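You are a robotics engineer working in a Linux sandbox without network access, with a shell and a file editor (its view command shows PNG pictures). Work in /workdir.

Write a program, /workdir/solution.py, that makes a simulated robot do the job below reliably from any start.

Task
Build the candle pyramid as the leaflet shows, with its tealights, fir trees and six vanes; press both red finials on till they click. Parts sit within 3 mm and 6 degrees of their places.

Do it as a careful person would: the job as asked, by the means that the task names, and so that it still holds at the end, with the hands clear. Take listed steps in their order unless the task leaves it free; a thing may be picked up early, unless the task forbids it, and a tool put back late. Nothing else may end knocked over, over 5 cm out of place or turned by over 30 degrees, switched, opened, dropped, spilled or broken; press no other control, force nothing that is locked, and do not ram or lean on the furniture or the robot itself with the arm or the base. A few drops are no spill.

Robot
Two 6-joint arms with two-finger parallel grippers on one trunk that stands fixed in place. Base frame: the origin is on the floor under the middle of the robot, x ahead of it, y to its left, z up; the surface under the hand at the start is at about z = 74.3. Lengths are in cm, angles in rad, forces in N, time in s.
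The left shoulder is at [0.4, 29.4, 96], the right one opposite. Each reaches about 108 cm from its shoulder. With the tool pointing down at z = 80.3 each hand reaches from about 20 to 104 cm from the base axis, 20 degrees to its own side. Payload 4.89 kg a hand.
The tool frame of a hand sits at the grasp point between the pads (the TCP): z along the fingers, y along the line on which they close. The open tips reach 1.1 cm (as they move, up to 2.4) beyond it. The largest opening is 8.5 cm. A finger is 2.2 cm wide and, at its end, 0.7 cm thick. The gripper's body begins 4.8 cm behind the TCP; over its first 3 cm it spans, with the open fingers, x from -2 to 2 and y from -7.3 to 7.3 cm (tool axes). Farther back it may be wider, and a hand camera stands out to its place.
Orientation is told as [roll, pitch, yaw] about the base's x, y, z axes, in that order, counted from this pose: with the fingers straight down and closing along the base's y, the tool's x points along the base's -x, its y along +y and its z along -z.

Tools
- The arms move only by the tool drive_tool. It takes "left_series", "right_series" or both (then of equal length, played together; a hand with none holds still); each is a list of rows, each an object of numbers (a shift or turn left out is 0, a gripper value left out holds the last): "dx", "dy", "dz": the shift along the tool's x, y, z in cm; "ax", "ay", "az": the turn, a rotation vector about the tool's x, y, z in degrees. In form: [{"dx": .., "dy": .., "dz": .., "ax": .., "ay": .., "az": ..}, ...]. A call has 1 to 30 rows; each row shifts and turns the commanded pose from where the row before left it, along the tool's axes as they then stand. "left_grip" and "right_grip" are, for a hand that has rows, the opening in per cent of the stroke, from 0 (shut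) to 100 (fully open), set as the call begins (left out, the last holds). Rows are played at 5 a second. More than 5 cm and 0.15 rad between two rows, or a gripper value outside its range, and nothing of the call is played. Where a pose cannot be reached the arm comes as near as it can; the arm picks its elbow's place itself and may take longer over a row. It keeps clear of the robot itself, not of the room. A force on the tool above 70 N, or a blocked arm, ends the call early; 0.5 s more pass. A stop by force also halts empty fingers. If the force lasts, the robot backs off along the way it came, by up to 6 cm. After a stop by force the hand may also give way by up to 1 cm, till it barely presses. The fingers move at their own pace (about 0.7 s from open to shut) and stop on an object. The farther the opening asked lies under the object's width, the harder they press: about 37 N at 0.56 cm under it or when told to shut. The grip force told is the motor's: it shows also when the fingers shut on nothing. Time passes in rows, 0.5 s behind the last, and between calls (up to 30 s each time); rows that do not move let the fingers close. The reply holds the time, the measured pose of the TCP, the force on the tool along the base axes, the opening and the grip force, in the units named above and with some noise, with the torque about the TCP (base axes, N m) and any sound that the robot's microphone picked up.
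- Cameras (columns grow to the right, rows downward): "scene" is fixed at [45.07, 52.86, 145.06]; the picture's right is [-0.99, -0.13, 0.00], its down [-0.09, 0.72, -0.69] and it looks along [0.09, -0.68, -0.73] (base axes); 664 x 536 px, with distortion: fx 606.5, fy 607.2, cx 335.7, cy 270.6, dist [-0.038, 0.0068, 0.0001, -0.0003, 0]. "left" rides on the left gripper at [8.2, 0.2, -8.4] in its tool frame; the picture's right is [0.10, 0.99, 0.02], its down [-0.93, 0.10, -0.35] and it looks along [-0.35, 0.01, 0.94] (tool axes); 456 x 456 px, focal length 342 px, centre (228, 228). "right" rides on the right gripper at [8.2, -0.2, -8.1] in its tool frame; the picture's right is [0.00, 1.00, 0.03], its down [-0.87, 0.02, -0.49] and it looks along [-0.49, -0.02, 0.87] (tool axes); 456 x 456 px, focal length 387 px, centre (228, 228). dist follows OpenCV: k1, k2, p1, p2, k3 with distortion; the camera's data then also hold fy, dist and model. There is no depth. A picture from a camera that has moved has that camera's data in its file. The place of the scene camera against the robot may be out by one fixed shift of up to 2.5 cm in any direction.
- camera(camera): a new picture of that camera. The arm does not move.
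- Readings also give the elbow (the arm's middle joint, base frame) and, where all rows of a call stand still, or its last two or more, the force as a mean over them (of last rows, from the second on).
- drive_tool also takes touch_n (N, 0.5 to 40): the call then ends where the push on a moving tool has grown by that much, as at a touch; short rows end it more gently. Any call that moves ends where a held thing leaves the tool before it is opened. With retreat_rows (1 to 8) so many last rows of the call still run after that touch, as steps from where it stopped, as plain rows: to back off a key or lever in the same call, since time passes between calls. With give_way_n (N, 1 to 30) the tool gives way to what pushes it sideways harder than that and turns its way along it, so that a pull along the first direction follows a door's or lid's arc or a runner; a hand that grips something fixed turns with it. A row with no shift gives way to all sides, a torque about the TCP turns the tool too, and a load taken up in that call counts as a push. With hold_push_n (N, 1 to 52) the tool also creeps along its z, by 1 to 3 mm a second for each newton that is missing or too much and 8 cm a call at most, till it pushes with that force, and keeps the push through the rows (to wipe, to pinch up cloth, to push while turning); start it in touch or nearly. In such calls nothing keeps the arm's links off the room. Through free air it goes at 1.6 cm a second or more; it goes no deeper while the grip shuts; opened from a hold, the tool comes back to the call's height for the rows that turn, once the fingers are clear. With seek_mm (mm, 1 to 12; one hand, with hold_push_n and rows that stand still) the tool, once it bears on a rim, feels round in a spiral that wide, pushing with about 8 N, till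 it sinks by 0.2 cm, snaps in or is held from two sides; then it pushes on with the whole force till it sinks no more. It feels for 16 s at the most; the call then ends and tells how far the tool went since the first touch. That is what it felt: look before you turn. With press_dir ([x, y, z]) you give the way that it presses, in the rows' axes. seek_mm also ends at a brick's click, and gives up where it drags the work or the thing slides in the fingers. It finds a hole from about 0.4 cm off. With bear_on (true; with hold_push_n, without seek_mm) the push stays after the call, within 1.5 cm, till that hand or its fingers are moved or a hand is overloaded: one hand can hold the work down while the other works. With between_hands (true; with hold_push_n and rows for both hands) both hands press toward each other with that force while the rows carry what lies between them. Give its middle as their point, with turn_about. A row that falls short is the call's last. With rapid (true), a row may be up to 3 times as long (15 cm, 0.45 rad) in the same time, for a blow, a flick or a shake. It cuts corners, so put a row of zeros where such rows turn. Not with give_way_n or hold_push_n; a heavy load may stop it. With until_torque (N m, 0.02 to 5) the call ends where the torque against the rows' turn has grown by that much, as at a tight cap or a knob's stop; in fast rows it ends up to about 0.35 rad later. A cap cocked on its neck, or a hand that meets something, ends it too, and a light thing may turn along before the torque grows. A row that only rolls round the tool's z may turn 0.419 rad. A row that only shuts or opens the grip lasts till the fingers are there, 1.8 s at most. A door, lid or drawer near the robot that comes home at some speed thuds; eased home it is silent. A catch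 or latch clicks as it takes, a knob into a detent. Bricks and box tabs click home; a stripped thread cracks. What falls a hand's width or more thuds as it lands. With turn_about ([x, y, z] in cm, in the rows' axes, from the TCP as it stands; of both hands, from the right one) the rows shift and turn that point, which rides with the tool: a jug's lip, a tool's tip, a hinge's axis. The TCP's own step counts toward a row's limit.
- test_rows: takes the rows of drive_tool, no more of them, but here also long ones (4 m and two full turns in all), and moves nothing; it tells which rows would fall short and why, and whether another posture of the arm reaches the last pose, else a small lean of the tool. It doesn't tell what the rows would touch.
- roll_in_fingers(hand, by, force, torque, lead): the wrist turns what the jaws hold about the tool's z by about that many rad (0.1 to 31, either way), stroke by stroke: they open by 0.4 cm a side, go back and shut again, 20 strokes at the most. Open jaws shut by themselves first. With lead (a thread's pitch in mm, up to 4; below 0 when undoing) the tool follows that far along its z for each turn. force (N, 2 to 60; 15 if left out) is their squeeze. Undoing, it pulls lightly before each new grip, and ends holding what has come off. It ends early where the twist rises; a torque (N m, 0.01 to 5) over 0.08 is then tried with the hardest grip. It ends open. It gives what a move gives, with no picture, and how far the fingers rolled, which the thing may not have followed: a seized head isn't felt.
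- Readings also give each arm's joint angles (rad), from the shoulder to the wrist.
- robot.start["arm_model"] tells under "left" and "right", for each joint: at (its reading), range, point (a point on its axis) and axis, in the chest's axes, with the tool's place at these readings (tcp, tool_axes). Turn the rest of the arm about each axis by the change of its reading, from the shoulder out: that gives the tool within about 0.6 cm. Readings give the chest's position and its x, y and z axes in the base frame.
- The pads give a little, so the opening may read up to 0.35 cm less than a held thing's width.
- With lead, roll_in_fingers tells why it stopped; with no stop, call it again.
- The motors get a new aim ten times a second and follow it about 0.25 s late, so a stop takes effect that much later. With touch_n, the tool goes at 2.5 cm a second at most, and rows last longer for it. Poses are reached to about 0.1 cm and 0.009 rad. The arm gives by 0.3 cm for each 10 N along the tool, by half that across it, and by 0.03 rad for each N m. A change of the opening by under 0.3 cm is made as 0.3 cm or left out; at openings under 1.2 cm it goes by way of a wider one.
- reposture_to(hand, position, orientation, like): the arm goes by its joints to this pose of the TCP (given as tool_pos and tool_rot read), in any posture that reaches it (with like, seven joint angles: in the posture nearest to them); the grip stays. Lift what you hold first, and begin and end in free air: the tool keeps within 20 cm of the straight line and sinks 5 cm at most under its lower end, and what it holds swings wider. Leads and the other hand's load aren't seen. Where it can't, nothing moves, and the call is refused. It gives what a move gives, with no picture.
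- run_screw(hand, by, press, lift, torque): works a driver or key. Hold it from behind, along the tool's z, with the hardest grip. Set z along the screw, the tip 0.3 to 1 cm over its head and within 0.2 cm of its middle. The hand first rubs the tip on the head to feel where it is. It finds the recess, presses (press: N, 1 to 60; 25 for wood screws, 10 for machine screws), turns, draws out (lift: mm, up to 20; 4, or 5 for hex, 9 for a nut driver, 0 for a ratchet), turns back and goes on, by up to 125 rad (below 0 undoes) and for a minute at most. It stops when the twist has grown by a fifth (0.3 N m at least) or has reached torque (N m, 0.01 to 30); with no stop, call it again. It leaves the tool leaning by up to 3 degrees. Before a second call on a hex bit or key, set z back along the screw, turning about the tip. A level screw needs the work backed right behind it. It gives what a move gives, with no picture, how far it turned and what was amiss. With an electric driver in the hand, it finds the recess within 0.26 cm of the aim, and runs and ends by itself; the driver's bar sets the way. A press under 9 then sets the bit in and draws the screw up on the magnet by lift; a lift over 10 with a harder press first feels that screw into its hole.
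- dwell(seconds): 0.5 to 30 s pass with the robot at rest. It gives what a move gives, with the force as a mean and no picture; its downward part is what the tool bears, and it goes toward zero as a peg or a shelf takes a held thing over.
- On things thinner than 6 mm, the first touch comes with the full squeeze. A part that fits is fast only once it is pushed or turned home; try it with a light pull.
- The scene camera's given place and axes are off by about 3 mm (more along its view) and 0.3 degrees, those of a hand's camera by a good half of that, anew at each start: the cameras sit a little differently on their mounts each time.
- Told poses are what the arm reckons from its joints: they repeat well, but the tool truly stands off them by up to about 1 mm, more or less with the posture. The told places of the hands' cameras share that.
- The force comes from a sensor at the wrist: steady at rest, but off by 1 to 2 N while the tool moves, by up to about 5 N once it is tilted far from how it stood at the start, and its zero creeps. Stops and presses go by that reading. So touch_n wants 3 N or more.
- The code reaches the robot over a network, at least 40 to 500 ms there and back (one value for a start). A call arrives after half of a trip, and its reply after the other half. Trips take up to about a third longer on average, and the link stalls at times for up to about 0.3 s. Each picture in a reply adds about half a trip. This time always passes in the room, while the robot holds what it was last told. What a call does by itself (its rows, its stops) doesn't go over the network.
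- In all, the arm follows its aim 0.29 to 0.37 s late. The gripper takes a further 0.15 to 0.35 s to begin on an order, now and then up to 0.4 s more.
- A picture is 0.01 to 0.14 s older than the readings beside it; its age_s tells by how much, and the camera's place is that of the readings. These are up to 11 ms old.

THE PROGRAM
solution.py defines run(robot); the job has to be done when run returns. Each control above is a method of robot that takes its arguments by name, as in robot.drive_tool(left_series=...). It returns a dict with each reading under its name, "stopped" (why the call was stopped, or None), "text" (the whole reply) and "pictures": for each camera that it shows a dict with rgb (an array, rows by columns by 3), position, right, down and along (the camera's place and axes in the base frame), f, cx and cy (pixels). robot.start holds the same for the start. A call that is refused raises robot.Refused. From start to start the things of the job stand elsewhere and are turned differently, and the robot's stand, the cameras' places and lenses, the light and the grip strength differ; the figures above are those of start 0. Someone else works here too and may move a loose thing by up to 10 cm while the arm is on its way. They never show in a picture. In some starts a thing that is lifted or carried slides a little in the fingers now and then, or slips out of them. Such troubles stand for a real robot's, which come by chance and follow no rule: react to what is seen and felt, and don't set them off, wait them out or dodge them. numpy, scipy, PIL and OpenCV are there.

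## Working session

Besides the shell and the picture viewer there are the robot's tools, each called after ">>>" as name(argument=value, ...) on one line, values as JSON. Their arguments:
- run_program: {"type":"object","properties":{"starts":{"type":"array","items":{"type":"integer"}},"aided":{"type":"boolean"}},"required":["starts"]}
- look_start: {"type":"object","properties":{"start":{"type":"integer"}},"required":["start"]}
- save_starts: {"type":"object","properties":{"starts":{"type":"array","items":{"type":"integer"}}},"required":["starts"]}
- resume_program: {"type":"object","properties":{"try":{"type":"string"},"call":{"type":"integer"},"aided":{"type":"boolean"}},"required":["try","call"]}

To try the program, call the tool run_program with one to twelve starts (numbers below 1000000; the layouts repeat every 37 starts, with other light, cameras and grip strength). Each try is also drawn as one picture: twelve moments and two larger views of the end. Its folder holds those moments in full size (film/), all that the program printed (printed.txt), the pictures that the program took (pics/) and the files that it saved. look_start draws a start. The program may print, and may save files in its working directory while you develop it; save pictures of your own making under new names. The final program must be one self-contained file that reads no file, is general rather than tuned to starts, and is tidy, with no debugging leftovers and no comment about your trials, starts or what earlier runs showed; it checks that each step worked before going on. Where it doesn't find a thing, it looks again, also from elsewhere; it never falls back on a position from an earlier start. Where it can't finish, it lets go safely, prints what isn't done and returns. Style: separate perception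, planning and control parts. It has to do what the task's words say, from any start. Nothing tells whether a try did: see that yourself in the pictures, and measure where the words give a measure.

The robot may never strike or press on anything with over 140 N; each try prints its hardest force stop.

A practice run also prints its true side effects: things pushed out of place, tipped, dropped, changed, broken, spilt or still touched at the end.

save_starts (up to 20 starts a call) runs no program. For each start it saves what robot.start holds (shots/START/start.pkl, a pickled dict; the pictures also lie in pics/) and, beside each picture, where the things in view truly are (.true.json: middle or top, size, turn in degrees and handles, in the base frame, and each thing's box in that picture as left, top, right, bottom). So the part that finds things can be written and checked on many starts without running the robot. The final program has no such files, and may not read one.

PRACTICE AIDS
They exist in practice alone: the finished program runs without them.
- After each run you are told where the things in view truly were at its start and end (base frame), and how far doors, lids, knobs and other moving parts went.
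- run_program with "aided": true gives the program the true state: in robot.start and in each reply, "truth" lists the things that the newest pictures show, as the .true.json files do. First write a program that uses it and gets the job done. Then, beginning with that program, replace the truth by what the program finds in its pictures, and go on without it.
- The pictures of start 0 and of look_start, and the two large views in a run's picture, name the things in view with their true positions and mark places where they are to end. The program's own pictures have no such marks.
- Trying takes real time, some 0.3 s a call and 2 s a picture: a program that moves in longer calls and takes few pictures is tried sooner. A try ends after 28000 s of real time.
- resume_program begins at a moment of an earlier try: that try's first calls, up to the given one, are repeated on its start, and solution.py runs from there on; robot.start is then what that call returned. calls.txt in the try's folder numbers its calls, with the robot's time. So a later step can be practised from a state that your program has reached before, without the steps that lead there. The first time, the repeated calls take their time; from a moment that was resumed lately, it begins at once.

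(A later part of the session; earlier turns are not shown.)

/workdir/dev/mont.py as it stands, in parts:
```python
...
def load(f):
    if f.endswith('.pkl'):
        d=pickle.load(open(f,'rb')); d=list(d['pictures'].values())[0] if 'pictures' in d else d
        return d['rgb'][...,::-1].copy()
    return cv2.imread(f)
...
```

View /workdir/v/a.jpg

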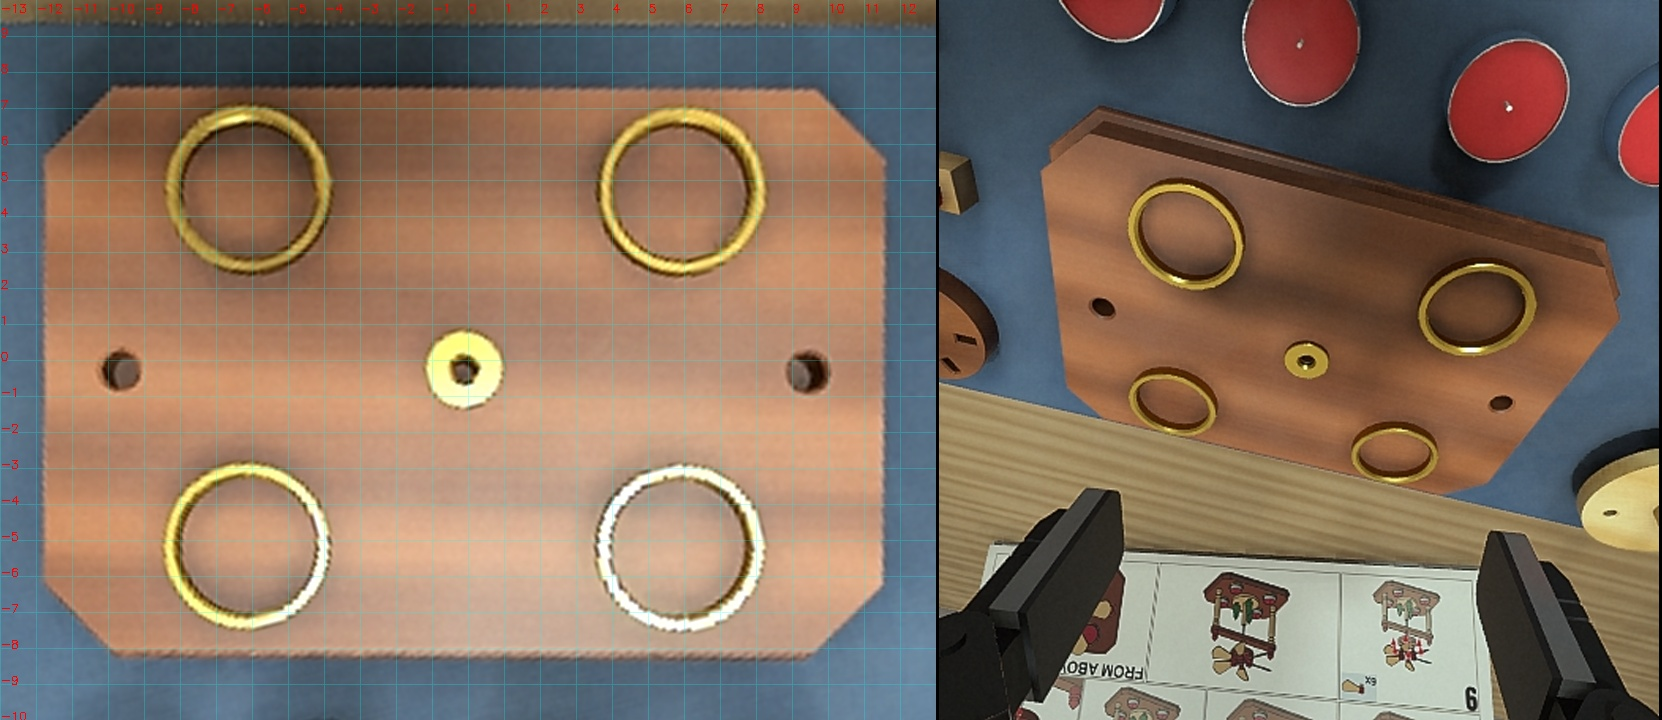

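View /workdir/v/b.jpg

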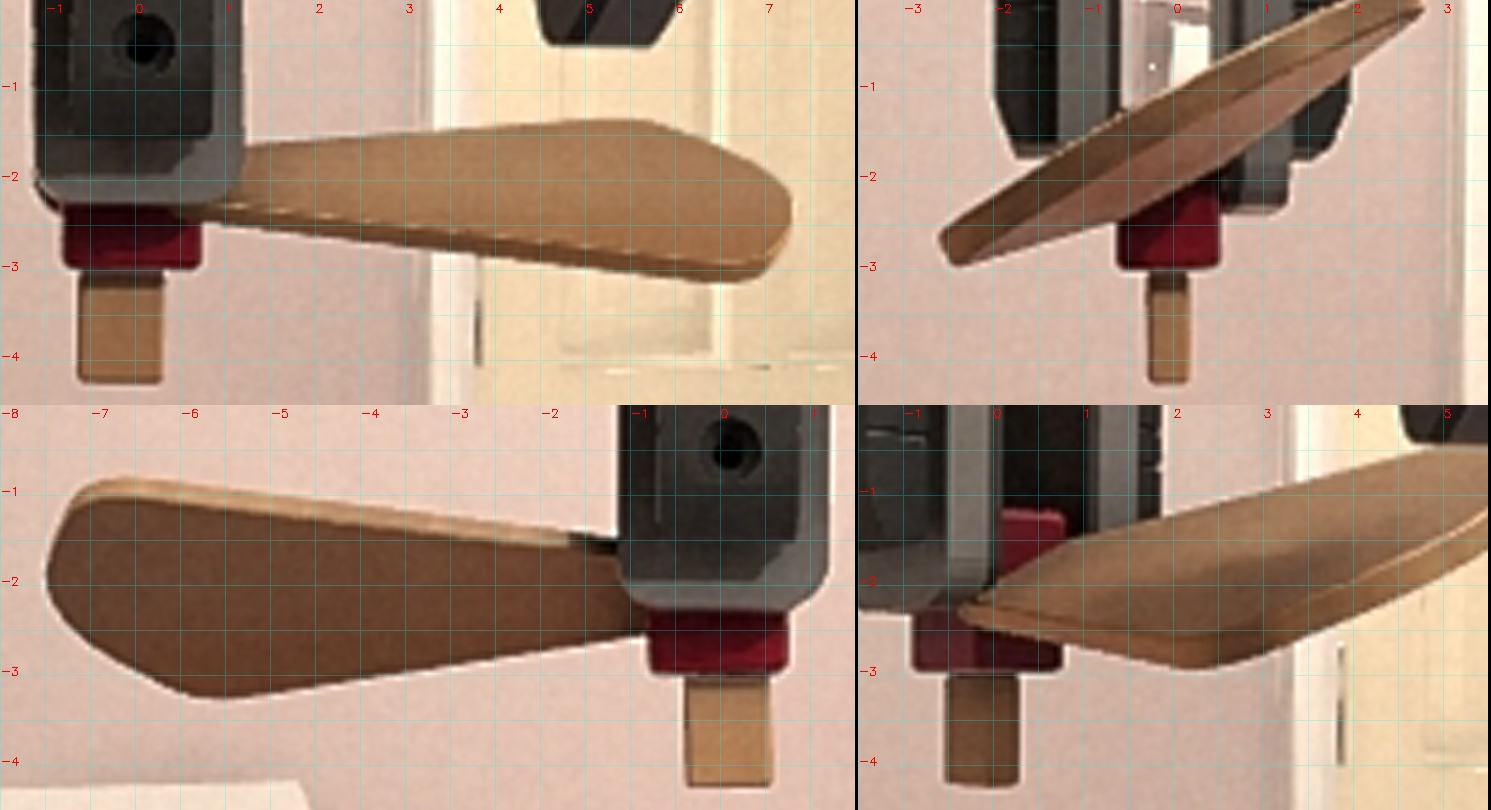

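```bash
cd /workdir && mkdir -p src && cat > src/00_head.py <<'E'
"""Builds the candle pyramid: tealights, turntable, trees, posts, crossbar, finials, hub, vanes.

Sections: geometry, part models, perception, planning, control, and the job itself.
Lengths are in cm, angles in rad, poses are 4 x 4 matrices in the robot's base frame.
"""
import itertools
from dataclasses import dataclass, field
from functools import cached_property, lru_cache

import cv2
import numpy as np
from scipy import ndimage
from scipy.spatial.transform import Rotation

E
cat > src/10_geometry.py <<'E'

# ============================================================================ geometry

DEG = np.pi / 180
EX, EY, EZ = np.eye(3)


def unit(v):
    v = np.asarray(v, float)
    return v / np.maximum(norm(v), 1e-12)[..., None]


def norm(v):
    return np.sqrt(dot(v, v))


def dot(a, b):
    return np.einsum("...i,...i->...", a, b)


def cross(a, b):
    a, b = np.asarray(a), np.asarray(b)
    return a[..., [1, 2, 0]] * b[..., [2, 0, 1]] - a[..., [2, 0, 1]] * b[..., [1, 2, 0]]


def wrap(angle):
    return (angle + np.pi) % (2 * np.pi) - np.pi


def angle_between(a, b):
    return np.arccos(np.clip(dot(unit(a), unit(b)), -1, 1))


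def heading(angle):
    return np.stack([np.cos(angle), np.sin(angle), 0 * angle], -1)


def shift(*xyz):
    pose = np.eye(4)
    pose[:3, 3] = xyz if len(xyz) == 3 else xyz[0]
    return pose


def turn(vector):
    pose = np.eye(4)
    pose[:3, :3] = cv2.Rodrigues(np.asarray(vector, float))[0]
    return pose


def turn_vector(pose):
    return Rotation.from_matrix(pose[..., :3, :3]).as_rotvec()


def turn_onto(a, b):
    """The smallest rotation that takes direction a to direction b."""
    axis = cross(a, b)
    if norm(axis) < 1e-9:
        axis = cross(a, EX if abs(a[0]) < 0.9 else EY)
    return turn(unit(axis) * angle_between(a, b))


def about(point, rotation):
    return shift(point) @ rotation @ shift(-np.asarray(point))


def frame(origin, y, z):
    """The pose with the given z axis whose y axis is nearest to the given one."""
    z = unit(z)
    x = unit(cross(y, z))
    pose = shift(origin)
    pose[:3, :3] = np.array([x, cross(z, x), z]).T
    return pose


def inverse(pose):
    out = np.eye(4)
    out[:3, :3] = pose[:3, :3].T
    out[:3, 3] = -out[:3, :3] @ pose[:3, 3]
    return out


def apply(pose, points):
    return np.asarray(points, float) @ pose[:3, :3].T + pose[:3, 3]


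def local(pose, points):
    return (np.asarray(points, float) - pose[:3, 3]) @ pose[:3, :3]


def yaw_of(pose):
    return np.arctan2(pose[1, 0], pose[0, 0])


def tilt_of(pose):
    return angle_between(pose[:3, 2], EZ)


def upright(position, yaw=0.0):
    return shift(position) @ turn(EZ * yaw)


def along(a, b, spacing):
    """Evenly spread points between a and b, and the step from one to the next."""
    count = max(1, int(round(norm(b - a) / spacing + 0.013)))
    step = (b - a) / count
    return a + (np.arange(count)[:, None] + 0.5) * step, step


def round_angles(radius, spacing):
    count = max(12, int(2 * np.pi * radius / spacing))
    return (np.arange(count) + 0.5) * 2 * np.pi / count


def rectangle(half_x, half_y):
    return np.array([(half_x, -half_y), (half_x, half_y), (-half_x, half_y), (-half_x, -half_y)])


def mirrored(quarter):
    """A polygon from its corners in the first quadrant, listed anticlockwise."""
    q = np.array(quarter, float)
    return np.vstack([q, q[::-1] * [-1, 1], -q, q[::-1] * [1, -1]])


def edge_rows(points, steps, first, second, paint):
    """Samples of an edge: place, step along it, the normals of its two faces, paint."""
    columns = np.broadcast_arrays(points, steps, first, second)
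    return np.hstack(list(columns) + [np.full((len(points), 1), paint)])


class Lathe:
    """A solid of revolution. Its profile lists (radius, height) from the bottom up."""

    def __init__(self, profile, paint, at=(0.0, 0.0), solid=True):
        self.profile = np.array(profile, float)
        self.paint, self.solid = paint, solid
        self.origin = np.array([*at, 0.0])
        self.run = np.diff(self.profile, axis=0)
        self.normals = unit(self.run)[:, ::-1] * [1, -1]
        rising = self.run[:, 1] > 1e-6
        self.low, self.high = self.profile[:-1][rising], self.profile[1:][rising]
        self.slope = self.run[rising, 0] / self.run[rising, 1]

    def edges(self, spacing):
        rows = []
        for (r, z), before, after in zip(self.profile[1:-1], self.normals, self.normals[1:]):
            angles = round_angles(r, spacing)
            out = heading(angles)
            steps = heading(angles + np.pi / 2) * 2 * np.pi * r / len(angles)
            rows.append(edge_rows(self.origin + r * out + z * EZ, steps,
                                  before[0] * out + before[1] * EZ,
                                  after[0] * out + after[1] * EZ, self.paint))
        return rows

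    def flanks(self, spacing):
        """Samples of the profile: radius, height, step, normal, axis, paint."""
        rows = []
        for a, b, normal in zip(self.profile, self.profile[1:], self.normals):
            if self.solid and normal[0] > 0.1:
                points, step = along(a, b, spacing)
                rows += [[*p, *step, *normal, *self.origin[:2], self.paint] for p in points]
        return rows

    def skin(self, spacing):
        rows = []
        for a, b, normal in zip(self.profile, self.profile[1:], self.normals):
            for k, (r, z) in enumerate(along(a, b, spacing)[0]):
                count = max(4, int(2 * np.pi * r / spacing))
                out = heading((np.arange(count) + 0.5 * k) * 2 * np.pi / count)
                rows.append(np.c_[self.origin + r * out + z * EZ, normal[0] * out + normal[1] * EZ,
                                  np.full(count, self.paint)])
        return rows

    def blocks(self, points, eye, grow):
        """Which of the points the solid, grown by so much, hides from the eye."""
        p, d = (points - self.origin)[:, None], (eye - points)[:, None]
        dz = np.where(abs(d[..., 2]) < 1e-9, 1e-9, d[..., 2])
        ends = np.array([self.low[:, 1] - grow - p[..., 2], self.high[:, 1] + grow - p[..., 2]]) / dz
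        t0, t1 = np.maximum(ends.min(0), 0), np.minimum(ends.max(0), 1)
        r0 = self.low[:, 0] + grow + self.slope * (p[..., 2] - self.low[:, 1])
        dr = self.slope * dz
        a = dot(d[..., :2], d[..., :2]) - dr * dr
        b = dot(p[..., :2], d[..., :2]) - r0 * dr
        c = dot(p[..., :2], p[..., :2]) - r0 * r0
        t = np.array([t0, t1, np.clip(-b / np.maximum(a, 1e-9), t0, t1)])
        return ((t0 < t1) & (((a * t + 2 * b) * t + c).min(0) < 0)).any(1)

    def distance(self, points):
        p = points - self.origin
        r, z = norm(p[:, :2])[:, None], p[:, 2:]
        dr, dz = r - self.profile[:-1, 0], z - self.profile[:-1, 1]
        t = np.clip((dr * self.run[:, 0] + dz * self.run[:, 1]) / dot(self.run, self.run), 0, 1)
        gap = np.sqrt(((dr - t * self.run[:, 0]) ** 2 + (dz - t * self.run[:, 1]) ** 2).min(1))
        inside = ((z >= self.low[:, 1]) & (z <= self.high[:, 1])
                  & (r < self.low[:, 0] + self.slope * (z - self.low[:, 1]))).any(1)
        return np.where(inside, -gap, gap)


class Prism:
    """A convex polygon (anticlockwise) drawn out from height z0 to z1 in its own pose."""

    solid = True

    def __init__(self, polygon, z0, z1, paint, pose=np.eye(4)):
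        self.paint = paint
        flat = np.c_[polygon, np.zeros(len(polygon))]
        self.up = pose[:3, 2]
        self.bottom, self.top = apply(pose, flat + z0 * EZ), apply(pose, flat + z1 * EZ)
        self.sides = unit(cross(np.roll(self.top, -1, 0) - self.top, self.up))
        self.planes = np.vstack([self.sides, self.up, -self.up])
        self.offsets = dot(self.planes, np.vstack([self.top, self.top[0], self.bottom[0]]))

    def edges(self, spacing):
        rows = []
        for i, side in enumerate(self.sides):
            j = (i + 1) % len(self.sides)
            for a, b, other in ((self.top[i], self.top[j], self.up),
                                (self.bottom[i], self.bottom[j], -self.up),
                                (self.bottom[i], self.top[i], self.sides[i - 1])):
                rows.append(edge_rows(*along(a, b, spacing), side, other, self.paint))
        return rows

    def flanks(self, spacing):
        return []

    def skin(self, spacing):
        middle = self.top.mean(0)
        reach = int(norm(self.top - middle).max() / spacing) + 1
        grid = (np.mgrid[-reach:reach, -reach:reach].reshape(2, -1).T + 0.5) * spacing
        face = middle + grid @ np.array([self.sides[0], cross(self.up, self.sides[0])])
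        face = face[(face @ self.sides.T - self.offsets[:-2]).max(1) < -0.1]
        faces = [(face, self.up), (face + self.bottom[0] - self.top[0], -self.up)]
        for i, side in enumerate(self.sides):
            row = along(self.bottom[i], self.bottom[(i + 1) % len(self.sides)], spacing)[0]
            lifts = along(np.zeros(3), self.top[0] - self.bottom[0], spacing)[0]
            faces.append(((row[:, None] + lifts).reshape(-1, 3), side))
        return [np.c_[p, np.tile([*n, self.paint], (len(p), 1))] for p, n in faces]

    def blocks(self, points, eye, grow):
        height = points @ self.planes.T - self.offsets - grow
        rate = (eye - points) @ self.planes.T
        rate = np.where(abs(rate) < 1e-9, 1e-9, rate)
        t = -height / rate
        return (np.maximum(np.where(rate < 0, t, 0).max(1), 0)
                < np.minimum(np.where(rate > 0, t, 1).min(1), 1))

    def distance(self, points):
        height = points @ self.planes.T - self.offsets
        side, end = height[:, :-2].max(1), height[:, -2:].max(1)
        return np.where((side > 0) & (end > 0), np.hypot(side, end), np.maximum(side, end))


def round_hole(centre, radius, facing=1.0):
    """The rim of a round hole in a face that looks up (facing 1) or down (-1)."""
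    angles = round_angles(radius, 0.12)
    return edge_rows(centre + radius * heading(angles),
                     heading(angles + np.pi / 2) * 2 * np.pi * radius / len(angles),
                     facing * EZ, -heading(angles), HOLE)


def slot(pose, half_x, half_y):
    """The rim of a rectangular hole in the face z = 0 of a pose."""
    corners = apply(pose, np.c_[rectangle(half_x, half_y), np.zeros(4)])
    return np.vstack([edge_rows(*along(a, b, 0.15), pose[:3, 2], unit(cross(pose[:3, 2], b - a)), HOLE)
                      for a, b in zip(corners, np.roll(corners, -1, 0))])


@dataclass
class Outline:
    """Edge samples that an eye sees; rim marks those on a silhouette."""
    points: np.ndarray
    steps: np.ndarray
    outward: np.ndarray
    paint: np.ndarray
    rim: np.ndarray

    def __getitem__(self, keep):
        return Outline(*(column[keep] for column in vars(self).values()))


class Shape:
    """A rigid thing made of solids, with the rims of its holes."""

    def __init__(self, solids, holes=(), spacing=0.2):
        self.pieces, self.holes, self.spacing = solids, list(holes), spacing
        self.solids = [s for s in solids if s.solid]

    @cached_property
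    def edges(self):
        return np.vstack([e for s in self.pieces for e in s.edges(self.spacing)] + self.holes)

    @cached_property
    def flanks(self):
        return np.array([f for s in self.pieces for f in s.flanks(self.spacing)]).reshape(-1, 9)

    @cached_property
    def skin(self):
        """Samples of the outer surface: place, normal, paint."""
        rows = np.vstack([r for s in self.solids for r in s.skin(2.5 * self.spacing)])
        return rows[self.distance(rows[:, :3] + 0.02 * rows[:, 3:6]) > 0]

    @cached_property
    def bounds(self):
        points = np.vstack([self.edges[:, :3], self.skin[:, :3]])
        return points.min(0), points.max(0)

    @cached_property
    def middle(self):
        return np.mean(self.bounds, 0)

    @cached_property
    def radius(self):
        return norm(self.skin[:, :3] - self.middle).max() + self.spacing

    def distance(self, points):
        return np.min([s.distance(points) for s in self.solids], 0)

    def blocks(self, points, eye, grow=-0.015):
        hidden = np.zeros(len(points), bool)
        for solid in self.solids:
            hidden |= solid.blocks(points, eye, grow)
        return hidden

    def outline(self, eye):
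        e = self.edges
        to_eye = unit(eye - e[:, :3])
        facing = np.sort([dot(to_eye, e[:, 6:9]), dot(to_eye, e[:, 9:12])], 0)
        rim = (facing[1] > 0) & (facing[0] <= 0)
        keep = rim | (facing[0] > 0.2) & (dot(e[:, 6:9], e[:, 9:12]) < 0.5)
        keep |= (e[:, 12] == HOLE) & (facing[1] > 0)
        e = e[keep]
        sharp = (e[:, :3], e[:, 3:6], e[:, 6:9] + e[:, 9:12], e[:, 12].astype(int), rim[keep])
        seen = Outline(*map(np.concatenate, zip(sharp, *self.limbs(eye))))
        return seen[~self.blocks(seen.points, eye)]

    def limbs(self, eye):
        """Where the round surfaces turn away from the eye, on either side."""
        f = self.flanks
        off = eye[:2] - f[:, 6:8]
        cosine = (f[:, 0] - f[:, 5] * (eye[2] - f[:, 1]) / f[:, 4]) / np.maximum(norm(off), 1e-9)
        keep = abs(cosine) < 0.98
        f, off = f[keep], off[keep]
        for sign in (1, -1):
            out = heading(np.arctan2(off[:, 1], off[:, 0]) + sign * np.arccos(cosine[keep]))
            points, steps, normals = (f[:, [k]] * out + f[:, [k + 1]] * EZ for k in (0, 2, 4))
            points[:, :2] += f[:, 6:8]
            yield points, steps, normals, f[:, 8].astype(int), np.ones(len(f), bool)

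E
cat > dev/shapes0.py <<'E'
WOOD,BROWN,RED,GREEN,BRASS,STEEL,HOLE,FELT,BLACK=range(9)
def base_shape(hx=11.7,hy=7.95,ch=2.0,px=9.55,pr=.55,rx=6.0,ry=4.95,ro=2.3,ri=1.93,rh=.5,br=1.08,bh=.25,bi=.42,th=1.4,lip=.4,tt=1.9):
    sol=[Prism(mirrored([(hx,hy-ch),(hx-ch,hy)]),-th,0,BROWN),Prism(mirrored([(hx+lip,hy-ch+lip*.5),(hx-ch+lip*.5,hy+lip)]),-tt,-th,BROWN),
         Lathe([(br,0),(br,bh),(0,bh)],BRASS)]
    sol+=[Lathe([(ro,0),(ro,rh),(ri,rh),(ri,0)],BRASS,(a*rx,b*ry),solid=False) for a in (1,-1) for b in (1,-1)]
    return Shape(sol,[round_hole(EX*px,pr),round_hole(-EX*px,pr),round_hole(EZ*bh,bi)],.4)
def vane_shape(bx=.75,by=.55,bz=1.75,tx=.475,ty=.235,tz=1.25,az=.95,pitch=30.,t=.13,x0=.5,w0=.75,x1=5.9,w1=2.0,x2=6.4,w2=1.97,x3=6.75,w3=1.65,x4=7.05,w4=1.0,x5=7.25,w5=.35):
    up=np.array([(x5,w5),(x4,w4),(x3,w3),(x2,w2),(x1,w1),(x0,w0)])
    return Shape([Prism(rectangle(bx,by),0,bz,RED),Prism(rectangle(tx,ty),-tz,0,WOOD),
       Prism(np.vstack([up,up[::-1]*[1,-1]]),-t,t,WOOD,shift(0,0,az)@turn(EX*pitch*DEG))],spacing=.15)
E
cat > src/30_fit.py <<'E'

# ============================================================================ perception


class View:
    """One picture with its camera's pose and the state of the hands when it was taken."""

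    def __init__(self, picture, pose, camera, tools=None, fingers=()):
        self.rgb, self.pose, self.camera = picture["rgb"], pose, camera
        self.focal = np.array([picture["f"], picture.get("fy", picture["f"])], float)
        self.centre = np.array([picture["cx"], picture["cy"]], float) - 0.5
        self.distortion = np.array(picture.get("dist", np.zeros(5)), float)
        self.tools, self.fingers = tools, fingers
        self.size = np.array(self.rgb.shape[1::-1])

    @property
    def eye(self):
        return self.pose[:3, 3]

    def bulge(self, flat):
        r2 = np.minimum(dot(flat, flat), 1.5)[..., None]
        return 1 + r2 * (self.distortion[0] + r2 * self.distortion[1])

    def project(self, points, pose=None):
        p = local(self.pose if pose is None else pose, points)
        flat = p[..., :2] / np.maximum(p[..., 2:], 0.5)
        if self.distortion[0]:
            flat = flat * self.bulge(flat)
        return np.where(p[..., 2:] > 0.5, flat * self.focal + self.centre, -1e3)

    def shows(self, pixels, border=2):
        return ((pixels > border) & (pixels < self.size - 1 - border)).all(-1)

    def ray(self, pixels):
        seen = (np.asarray(pixels, float) - self.centre) / self.focal
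        flat = seen / self.bulge(seen / self.bulge(seen))
        return unit(flat @ self.pose[:3, :2].T + self.pose[:3, 2])

    def at_height(self, pixels, z):
        ray = self.ray(pixels)
        return self.eye + ray * ((z - self.eye[2]) / np.minimum(ray[..., 2:], -1e-3))

    @cached_property
    def channels(self):
        """Brightness and two colour differences, lightly smoothed."""
        mix = np.array([[0.33, 0.33, 0.33], [1.0, -1.0, 0.0], [0.45, 0.45, -0.9]], np.float32)
        return cv2.GaussianBlur(cv2.transform(self.rgb.astype(np.float32), mix), (0, 0), 0.6)

    paints = None


def told_pose(picture):
    pose = shift(picture["position"])
    axes = np.array([picture["right"], picture["down"], picture["along"]], float).T
    pose[:3, :3] = Rotation.from_matrix(axes).as_matrix()
    return pose


def sample(image, pixels):
    flat = np.asarray(pixels, np.float32).reshape(-1, 2)
    padded = np.zeros((len(flat) // 256 + 1, 256, 2), np.float32)
    padded.reshape(-1, 2)[:len(flat)] = flat
    values = cv2.remap(image, padded, None, cv2.INTER_LINEAR, borderMode=cv2.BORDER_REPLICATE)
    return values.reshape(-1, *image.shape[2:])[:len(flat)].reshape(pixels.shape[:-1] + image.shape[2:])


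@dataclass(eq=False)
class Body:
    """A shape at a pose. While a hand holds it, the pose is given in that hand's tool frame."""
    shape: Shape
    pose: np.ndarray
    scale: float = 1.0
    holder: str = None

    def parent(self, view):
        return view.tools[self.holder] if self.holder else np.eye(4)

    def point(self, *xyz):
        return apply(self.pose, self.scale * np.array(xyz if len(xyz) == 3 else xyz[0], float))

    @property
    def middle(self):
        return self.point(self.shape.middle)

    def at(self, pose):
        return Body(self.shape, pose, self.scale, self.holder)

    def hides(self, points, view, grow=0.08):
        pose = self.parent(view) @ self.pose
        points, eye = local(pose, points) / self.scale, local(pose, view.eye) / self.scale
        near = norm(cross(unit(points - eye), self.shape.middle - eye)) < self.shape.radius + grow
        if near.any():
            near[near] = self.shape.blocks(points[near], eye, grow)
        return near

    def distance(self, points):
        return self.scale * self.shape.distance(local(self.pose, points) / self.scale)


def visible_outline(body, view, others):
    pose = body.parent(view) @ body.pose
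    outline = body.shape.outline(local(pose, view.eye) / body.scale)
    points = apply(pose, body.scale * outline.points)
    keep = view.shows(view.project(points), 4)
    for other in others:
        if other is not body and keep.any():
            keep[keep] = ~other.hides(points[keep], view)
    for finger in view.fingers:
        if keep.any():
            keep[keep] = ~finger.hides(points[keep], view, 0.12)
    return outline[keep]


class EdgeMatch:
    """For each sample of an outline, the likeliest picture edge across it within reach."""

    def __init__(self, body, outline, view, camera, reach):
        pose = body.parent(view) @ body.pose
        self.outline = outline
        self.points = apply(pose, body.scale * outline.points)
        self.pixels = view.project(self.points, camera)
        steps, outward = (v @ pose[:3, :3].T for v in (outline.steps, outline.outward))
        run = 10 * (view.project(self.points + 0.1 * steps, camera) - self.pixels)
        tangent = unit(run)
        normal = tangent[:, ::-1] * [1, -1]
        away = view.project(self.points + 0.05 * outward, camera) - self.pixels
        self.normal = normal * np.where(dot(normal, away) < 0, -1, 1)[:, None]
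        self.share = np.minimum(norm(run) / 4, 1)
        seen = local(camera, self.points)
        slant = -dot(self.normal, seen[:, :2] / seen[:, 2:])
        self.gradient = np.c_[self.normal, slant] @ camera[:3, :3].T * view.focal[0] / seen[:, 2:]
        self.offset, self.strength = self.search(view, tangent, reach)

    def search(self, view, tangent, reach):
        step = 0.5 if reach < 3 else 1.0
        offsets = np.arange(-np.ceil(2 * reach) - 2, np.ceil(2 * reach) + 2.1, step)
        line = self.pixels[:, None] + offsets[:, None] * self.normal[:, None]
        profile = sum(sample(view.channels, line + k * tangent[:, None]) for k in (-1.3, 0, 1.3)) / 3
        strength = norm(profile[:, 2:] - profile[:, :-2]) / (2 * step)
        strength /= 0.03 * (profile[..., 0].mean(1, keepdims=True) + 50)
        before, peak, after = strength[:, :-2], strength[:, 1:-1], strength[:, 2:]
        merit = np.where((peak >= before) & (peak > after), peak ** 2 / (peak ** 2 + peak + 1), 0)
        if view.paints is not None:
            merit = merit * self.paint_factor(view, line[:, 2:-2])
        rows = np.arange(len(line))
        best = (merit * np.exp(-0.5 * (offsets[2:-2] / reach) ** 2)).argmax(1)
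        a, b, c = before[rows, best], peak[rows, best], after[rows, best]
        fraction = np.clip(0.5 * (a - c) / np.minimum(a - 2 * b + c, -1e-6), -0.5, 0.5)
        return offsets[2:-2][best] + step * fraction, merit[rows, best]

    def weights(self, reach):
        return self.share * self.strength / (1 + (self.offset / (0.6 * reach)) ** 2)

    def jacobian(self, pivot, axes):
        """How the samples move across their edges with a shift and a turn about the pivot."""
        return np.c_[self.gradient @ axes, cross(self.points - pivot, self.gradient) @ axes]

E
cat > dev/core0.py <<'E'
import pickle
for f in ('src/00_head.py','src/10_geometry.py','dev/shapes0.py','src/30_fit.py'): exec(compile(open('/workdir/'+f).read(),f,'exec'))
np.set_printoptions(precision=3,suppress=True,linewidth=170)
def LV(n):
    p=pickle.load(open(f'/workdir/data/m36/{n}.pkl','rb')); T={}
    for k,s in (('tool',p['side']),('other','left' if p['side']=='right' else 'right')):
        if k in p: t=shift(p[k][0]); t[:3,:3]=p[k][1]; T[s]=t
    v=View(p,told_pose(p),p['side'],T); v.pic=p; return v
def draw(view,ms,sc=2,crop=True):
    im=cv2.resize(view.rgb[...,::-1],None,fx=sc,fy=sc,interpolation=cv2.INTER_CUBIC)
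    for m in ms:
        for p,o,s in zip(m.pixels,m.offset,m.strength):
            cv2.circle(im,tuple(np.round((p+.5)*sc-.5).astype(int)),1,(0,255,0) if abs(o)<.7 and s>.3 else (255,0,255),-1)
    return im
def crop(view,ms,size=400,pad=10):
    p=np.vstack([m.pixels for m in ms]); c=(p.min(0)+p.max(0))/2; h=(p.max(0)-p.min(0)).max()/2+pad; sc=size/2/h
    M=np.array([[sc,0,size/2-sc*c[0]],[0,sc,size/2-sc*c[1]]])
    im=cv2.warpAffine(view.rgb[...,::-1].copy(),M,(size,size),flags=cv2.INTER_CUBIC)
    for m in ms:
        for p,o,s in zip(m.pixels,m.offset,m.strength):
            cv2.circle(im,tuple(np.round(M@[*p,1]).astype(int)),1,(0,255,0) if abs(o)<.7 and s>.3 else (255,0,255),-1)
    return im
def grid(l,c):
    l=list(l)
    while len(l)%c: l.append(l[0]*0)
    return np.vstack([np.hstack(l[k:k+c]) for k in range(0,len(l),c)])
def shapefit(make,par,groups,reaches,mount=None,psig=.15,jit=(.03,.03*DEG),free_mount=True,mask=None):
    """groups: list of (body, views). returns params, mount"""
    names=list(par); p0=np.array([par[k] for k in names],float); p=p0.copy()
    cams=['left','right']; mount=np.zeros((2,6)) if mount is None else mount.copy()
    views=[v for b,vs in groups for v in vs]; J=np.zeros((len(views),6))
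    nb=len(groups); N=len(p)+12+6*nb+6*len(views); o1=len(p); o2=o1+12; o3=o2+6*nb
    for reach in reaches:
        sh=make(**dict(zip(names,p))); shs=[make(**dict(zip(names,p+1e-6*e))) for e in np.eye(len(p))]
        H=np.zeros((N,N)); g=np.zeros(N); vi=0; out=[]
        for bi,(b,vs) in enumerate(groups):
            b.shape=sh
            for v in vs:
                ci=cams.index(v.camera); d=mount[ci]+J[vi]; cam=v.pose@shift(d[:3])@turn(d[3:])
                pose=b.parent(v)@b.pose; eye=local(pose,v.eye)/b.scale
                ol=sh.outline(eye); X=apply(pose,ol.points*b.scale); keep=v.shows(v.project(X),4)
                if mask: keep&=mask(v,X)
                m=EdgeMatch(b,ol[keep],v,cam,reach); A=np.zeros((keep.sum(),N))
                for k,s in enumerate(shs):
                    q=s.outline(eye).points
                    if len(q)==len(ol.points): A[:,k]=dot(((q-ol.points)[keep]/1e-6)@pose[:3,:3].T,m.gradient)
                Jc=-m.jacobian(cam[:3,3],cam[:3,:3])
                if free_mount: A[:,o1+6*ci:o1+6*ci+6]=Jc
                A[:,o3+6*vi:o3+6*vi+6]=Jc; A[:,o2+6*bi:o2+6*bi+6]=m.jacobian(pose[:3,3],pose[:3,:3])
                w=m.weights(reach)/(reach*.5)**2; H+=A.T@(A*w[:,None]); g+=A.T@(w*m.offset); vi+=1; out.append((v,m))
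        sig=np.r_[[psig*(10 if n=='pitch' else 1) for n in names],np.tile([.2]*3+[.25*DEG]*3,2),np.tile([3]*3+[.3]*3,nb),np.tile([jit[0]]*3+[jit[1]]*3,len(views))]
        cur=np.r_[p-p0,mount.ravel()*free_mount,np.zeros(6*nb),J.ravel()]
        H+=np.diag(sig**-2); x=np.linalg.solve(H,g-cur/sig**2)
        p+=x[:o1]; mount+=x[o1:o2].reshape(2,6); J+=x[o3:].reshape(-1,6)
        for bi,(b,vs) in enumerate(groups): d=x[o2+6*bi:][:6]; b.pose=b.pose@shift(d[:3])@turn(d[3:])
    sd=np.sqrt(np.diag(np.linalg.inv(H)))
    print(', '.join(f'{n}={v:.3f}' for n,v in zip(names,p))); print('sd',sd[:o1])
    return dict(zip(names,p)),mount,J,out
import inspect
def defaults(f): return {k:v.default for k,v in inspect.signature(f).parameters.items()}
def notdark(v,X):
    m=cv2.erode(cv2.GaussianBlur(v.rgb.max(2).astype(np.float32)-v.rgb.min(2),(0,0),1.5),np.ones((3,3)))
    return sample(cv2.dilate(m,np.ones((7,7))),v.project(X))>14
E
cat > dev/fitbase.py <<'E'
from core0 import *
vs=[LV(f'base_{s}{k}') for s in ('left','right') for k in range(8)]
b=Body(base_shape(),upright([67.2,-5.8,76.2],-101*DEG))
par,mount,J,out=shapefit(base_shape,{},[(b,vs)],[8,6,4,3],mask=notdark)
par,mount,J,out=shapefit(base_shape,defaults(base_shape),[(b,vs)],[3,3,2,2,1.5,1.5,1.2,1.2],mount,mask=notdark)
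print(b.pose,yaw_of(b.pose)/DEG); print(mount*[1,1,1,1/DEG,1/DEG,1/DEG]); print(J*[1,1,1,1/DEG,1/DEG,1/DEG]); np.save('mount36.npy',mount)
cv2.imwrite('../v/a.jpg',grid([crop(out[k][0],[out[k][1]],750) for k in (7,9)],2))
E
cd dev && time python3 fitbase.py
```

```text
sd []
hx=11.778, hy=7.906, ch=1.915, px=9.625, pr=0.530, rx=5.985, ry=4.925, ro=2.263, ri=1.960, rh=0.512, br=1.032, bh=0.267, bi=0.361, th=1.407, lip=0.351, tt=1.859
sd [0.022 0.015 0.006 0.019 0.005 0.011 0.009 0.005 0.004 0.005 0.006 0.012 0.008 0.01  0.003 0.013]
[[-0.197  0.981  0.    67.169]
 [-0.981 -0.197  0.001 -5.78 ]
 [ 0.001 -0.     1.    76.114]
 [ 0.     0.     0.     1.   ]] -101.33245374551927
[[-0.082 -0.018  0.02   0.226  0.11  -0.136]
 [-0.04   0.204 -0.185  0.288  0.128  0.093]]
[[-0.002  0.001  0.02   0.004 -0.004  0.023]
 [-0.004  0.018 -0.002 -0.008 -0.003  0.029]
 [-0.006  0.009 -0.014  0.008 -0.001 -0.02 ]
 [ 0.002  0.007 -0.005 -0.002 -0.007  0.016]
 [ 0.011 -0.021  0.005  0.013  0.014 -0.025]
 [ 0.012 -0.01   0.016  0.005  0.008 -0.002]
 [-0.005 -0.002 -0.032  0.004  0.001 -0.014]
 [-0.009 -0.002  0.011 -0.021 -0.007 -0.007]
 [ 0.001  0.006  0.008 -0.004  0.002 -0.006]
 [ 0.005  0.012  0.001 -0.013 -0.003  0.012]
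 [-0.     0.007 -0.011  0.002  0.002 -0.   ]
 [ 0.007 -0.007 -0.026  0.011  0.001  0.003]
 [-0.01   0.012  0.022 -0.005 -0.011  0.004]
 [ 0.015  0.002  0.012 -0.004  0.006  0.001]
 [-0.004 -0.003  0.001  0.005  0.003 -0.008]
 [-0.015 -0.024 -0.011  0.011  0.002 -0.004]]
real	0m4.662s
user	0m8.598s
sys	0m0.159s
```

View /workdir/v/a.jpg

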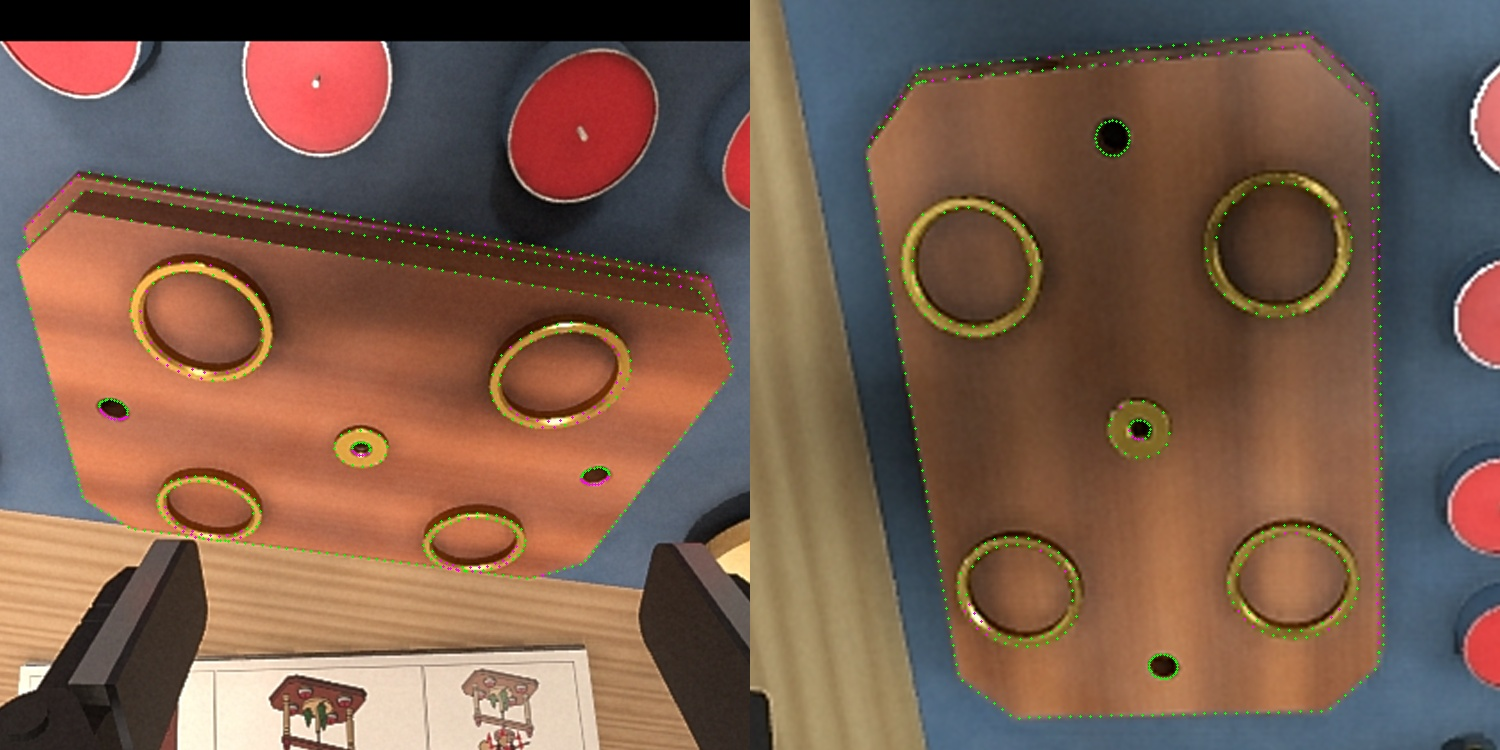

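```bash
cd /workdir/dev && export OMP_NUM_THREADS=1 && cat >> shapes0.py <<'E'
def hub_shape(r=3.6,h=1.4,kr=.85,kz=3.6,kt=.55,top=3.97,sr=2.6,sx=.53,sy=.29,hr=.35):
    sl=[turn(EZ*k*60*DEG)@shift(sr,0,h) for k in range(6)]
    return Shape([Lathe([(0,0),(r,0),(r,h),(kr,h),(kr,kz),(kt,top),(0,top)],BROWN)],[slot(p,sx,sy) for p in sl]+[slot(p@shift(0,0,-h)@turn(EX*np.pi),sx,sy) for p in sl]+[round_hole(0*EZ,hr,-1)])
def turn_shape(pr=.29,z0=1.45,z1=2.5,r=4.15,sr=.66,z2=9.3,z3=9.5,z4=19.95,top=20.2,hp=2.8,hr=.36,h0=0.):
    return Shape([Lathe([(0,0),(.2,0),(pr,.12),(pr,z0),(0,z0)],STEEL),Lathe([(0,z0),(r,z0),(r,z1),(sr,z1),(sr,z2),(.45,z3),(0,z3)],WOOD),Lathe([(pr,z3),(pr,z4),(.12,top),(0,top)],STEEL)],
      [round_hole(hp*heading(h0+(-90+120*k)*DEG)+z1*EZ,hr) for k in range(3)])
def bar_shape(hx=11.0,hy=1.25,h=1.17,c=.6,px=9.625,pr=.5,mr=.45):
    q=[(hx-c+c*np.cos(a),hy-c+c*np.sin(a)) for a in np.radians([0,30,60,90])]
    return Shape([Prism(mirrored(q),0,h,BROWN)],[round_hole(np.array([x,0,z]),r,f) for x,r in ((-px,pr),(0,mr),(px,pr)) for z,f in ((h,1),(0,-1))],.3)
def tea_shape(r=1.83,h=1.3):
    return Shape([Lathe([(0,0),(r,0),(r,h),(0,h)],STEEL)])
def fin_shape(r=.91,h=1.15,nr=.55,nz=1.4,r1=.8,z1=1.75,r2=.86,z2=2.0,r3=.6,z3=2.35,top=2.8):
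    return Shape([Lathe([(0,0),(r,0),(r,h),(nr,nz),(r1,z1),(r2,z2),(r3,z3),(0,top)],RED)],[round_hole(0*EZ,.42,-1)],.15)
def post_shape(pr=.47,z0=1.25,R=.96,z1=2.62,r=.85,z2=12.12,z3=13.3,tr=.37,top=15.55):
    return Shape([Lathe([(0,0),(pr-.08,0),(pr,.08),(pr,z0),(R,z0),(R,z1),(.7,z1+.28),(.9,z1+.83),(.67,z1+1.33),(r,z1+2.03),(r,z2-1.92),(.68,z2-1.22),(.9,z2-.72),(.68,z2-.25),(R,z2),(R,z3),(tr,z3),(tr,top-.1),(tr-.1,top),(0,top)],WOOD)])
def tree_shape(pr=.29,z0=.8,tr=.65,z1=1.55,R=1.14,z2=2.45,r2=.62,z3=3.3,R3=.96,z4=3.6,r4=.48,z5=4.58,R5=.66,z6=4.85,top=6.2):
    return Shape([Lathe([(0,0),(pr-.07,0),(pr,.07),(pr,z0)],WOOD),Lathe([(0,z0),(tr,z0),(tr,z1)],BROWN),Lathe([(0,z1),(R,z1),(R,z2),(r2,z3),(R3,z3),(R3,z4),(r4,z5),(R5,z5),(R5,z6),(0,top)],GREEN)],spacing=.15)
E
cat > fit2.py <<'E'
from core0 import *
mount=np.load('mount36.npy')
B=[LV(f'base_{s}{k}') for s in ('left','right') for k in range(8)]
S=pickle.load(open('../shots/36/start.pkl','rb'))['pictures']; B+=[View(S[s],told_pose(S[s]),s) for s in ('left','right')]
def nofing(v,X):
    k=np.ones(len(X),bool)
    if v.tools:
      for s,T in v.tools.items():
        w=v.pic['tool' if s==v.camera else 'other'][2]; tip=-3.28+np.sqrt(5.715**2-(w/2-.57)**2)
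        for sg in (1,-1):
            b=Body(Shape([Prism(rectangle(1.15,.7)+[0,sg*(w/2+.65)],-5,tip,BLACK)]),T); k&=~b.hides(X,v,.2)
    return k
def vis(b,vs): return [v for v in vs if v.shows(v.project(b.middle),10) and nofing(v,b.middle[None])[0]]
ims=[]
def go(make,groups,show,r0=[6,4,3,3]):
    print('==',make.__name__,[len(g[1]) for g in groups])
    kw=dict(mount=mount,free_mount=False,mask=nofing,jit=(.04,.04*DEG))
    shapefit(make,{},groups,r0,**kw)
    par,m,J,out=shapefit(make,defaults(make),groups,[3,2,2,1.5,1.5,1.2],**kw)
    for b,vs in groups: print(b.pose[:3,3],turn_vector(b.pose)/DEG)
    for k in show: ims.append(crop(out[k][0],[out[k][1]],330))
def held(shape,names,world):
    vs=[LV(n) for n in names]; s='left' if vs[0].camera=='right' else 'right'; T=vs[0].tools[s]
    return (Body(shape,world(T),1,s),vs)
down=lambda z,yaw=0:(lambda T:shift(0,0,z)@turn(EX*np.pi)@turn(EZ*yaw))
def st(shape,pose,extra=[]): b=Body(shape,pose); return b,vis(b,B+[LV(n) for n in extra])
go(vane_shape,[held(vane_shape(),[f'vane_0_{a}' for a in (0,30,60,90,135,180)]+['vane_own'],lambda T:shift(-.05,0,3.1)@turn(EX*np.pi)),st(vane_shape(),upright([52.75,-20.2,75.5],-101*DEG)@turn(EY*.05))],[1,3,6,-1],[10,8,6,4,3,3])
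go(hub_shape,[held(hub_shape(),['hub_0_0','hub_1_0','hub_own'],down(5.2,-101*DEG)),st(hub_shape(),upright([68,-26.1,74.2],-101*DEG))],[1,2,-1])
go(turn_shape,[held(turn_shape(),['turn_0_0','turn_1_0','turn_2_0','turn_own'],down(21.5,79*DEG)),st(turn_shape(),upright([75.1,13.9,74.3],-101*DEG),['tree_0_0','post_2_0'])],[1,3,-1])
go(post_shape,[held(post_shape(),['post_0_0','post_1_0','post_2_0','post_own'],down(17)),st(post_shape(),upright([76.8,22.4,74.3]),['tree_0_0','turn_own','post_own'])],[-1])
go(tree_shape,[held(tree_shape(),['tree_0_0','tree_0_90','tree_own'],down(6.8))],[])
go(bar_shape,[held(bar_shape(),['bar_0_0','bar_own'],down(3.05)),st(bar_shape(),upright([48.2,-2.5,74.95],79*DEG),['tree_own','tea_own'])],[1,-1])
go(tea_shape,[st(tea_shape(),upright([55.9,.4,74.2]),['tree_own']),st(tea_shape(),upright([54.5,-6.4,74.2]))],[-2])
go(fin_shape,[held(fin_shape(),['fin_0_0','fin_0_90','fin_own'],lambda T:shift(-.55,0,2.0)@turn(EY*np.pi/2))],[0,2])
cv2.imwrite('../v/a.jpg',grid(ims,4))
E
python3 fit2.py | grep -v '^sd\|^$'
```

```text
== vane_shape [7, 11]
bx=0.733, by=0.548, bz=1.630, tx=0.458, ty=0.222, tz=1.272, az=0.943, pitch=27.567, t=0.120, x0=0.452, w0=0.690, x1=5.950, w1=2.020, x2=6.360, w2=1.923, x3=6.621, w3=1.667, x4=7.100, w4=0.900, x5=7.298, w5=0.327
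[-0.084  0.02   3.058] [-178.917   -4.248   -1.911]
[ 52.745 -20.228  75.749] [   2.37     3.014 -101.301]
== hub_shape [3, 15]
r=3.552, h=1.306, kr=0.844, kz=3.544, kt=0.508, top=3.963, sr=2.618, sx=0.523, sy=0.296, hr=0.384
[-0.037  0.015  5.306] [111.524 140.903   0.031]
[ 68.01  -26.158  74.21 ] [  -0.205   -0.423 -101.255]
== turn_shape [4, 12]
pr=0.282, z0=1.620, z1=2.571, r=4.159, sr=0.666, z2=9.353, z3=9.549, z4=19.981, top=20.187, hp=2.720, hr=0.318, h0=-0.014
[-0.024 -0.041 21.527] [-137.497  115.723   -0.004]
[75.041 13.845 74.269] [   0.02     0.032 -100.532]
== post_shape [4, 4]
pr=0.481, z0=1.312, R=0.958, z1=2.679, r=0.862, z2=12.119, z3=13.322, tr=0.383, top=15.512
[ 0.019 -0.026 16.866] [-179.455    9.75     0.152]
[76.726 22.375 74.322] [-0.035  0.141 30.789]
== tree_shape [3]
pr=0.283, z0=0.861, tr=0.666, z1=1.630, R=1.147, z2=2.507, r2=0.612, z3=3.369, R3=0.968, z4=3.629, r4=0.452, z5=4.581, R5=0.696, z6=4.857, top=6.258
[ 0.01  -0.1    6.807] [-178.709   -3.786    0.431]
== bar_shape [2, 12]
hx=10.973, hy=1.237, h=1.141, c=0.695, px=9.622, pr=0.444, mr=0.422
[ 0.033 -0.03   2.952] [-178.441   -0.301   -0.218]
[48.143 -2.563 74.982] [ 0.963  0.837 78.487]
== tea_shape [18, 18]
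r=1.811, h=1.410
[55.895  0.292 74.409] [ -1.159   3.011 -27.368]
[54.463 -6.412 74.344] [ -0.733   0.715 -15.478]
== fin_shape [3]
r=0.948, h=1.146, nr=0.675, nz=1.498, r1=0.865, z1=1.741, r2=0.869, z2=2.023, r3=0.582, z3=2.382, top=3.015
[-0.453  0.03   1.899] [-17.442  88.5   -16.348]
```

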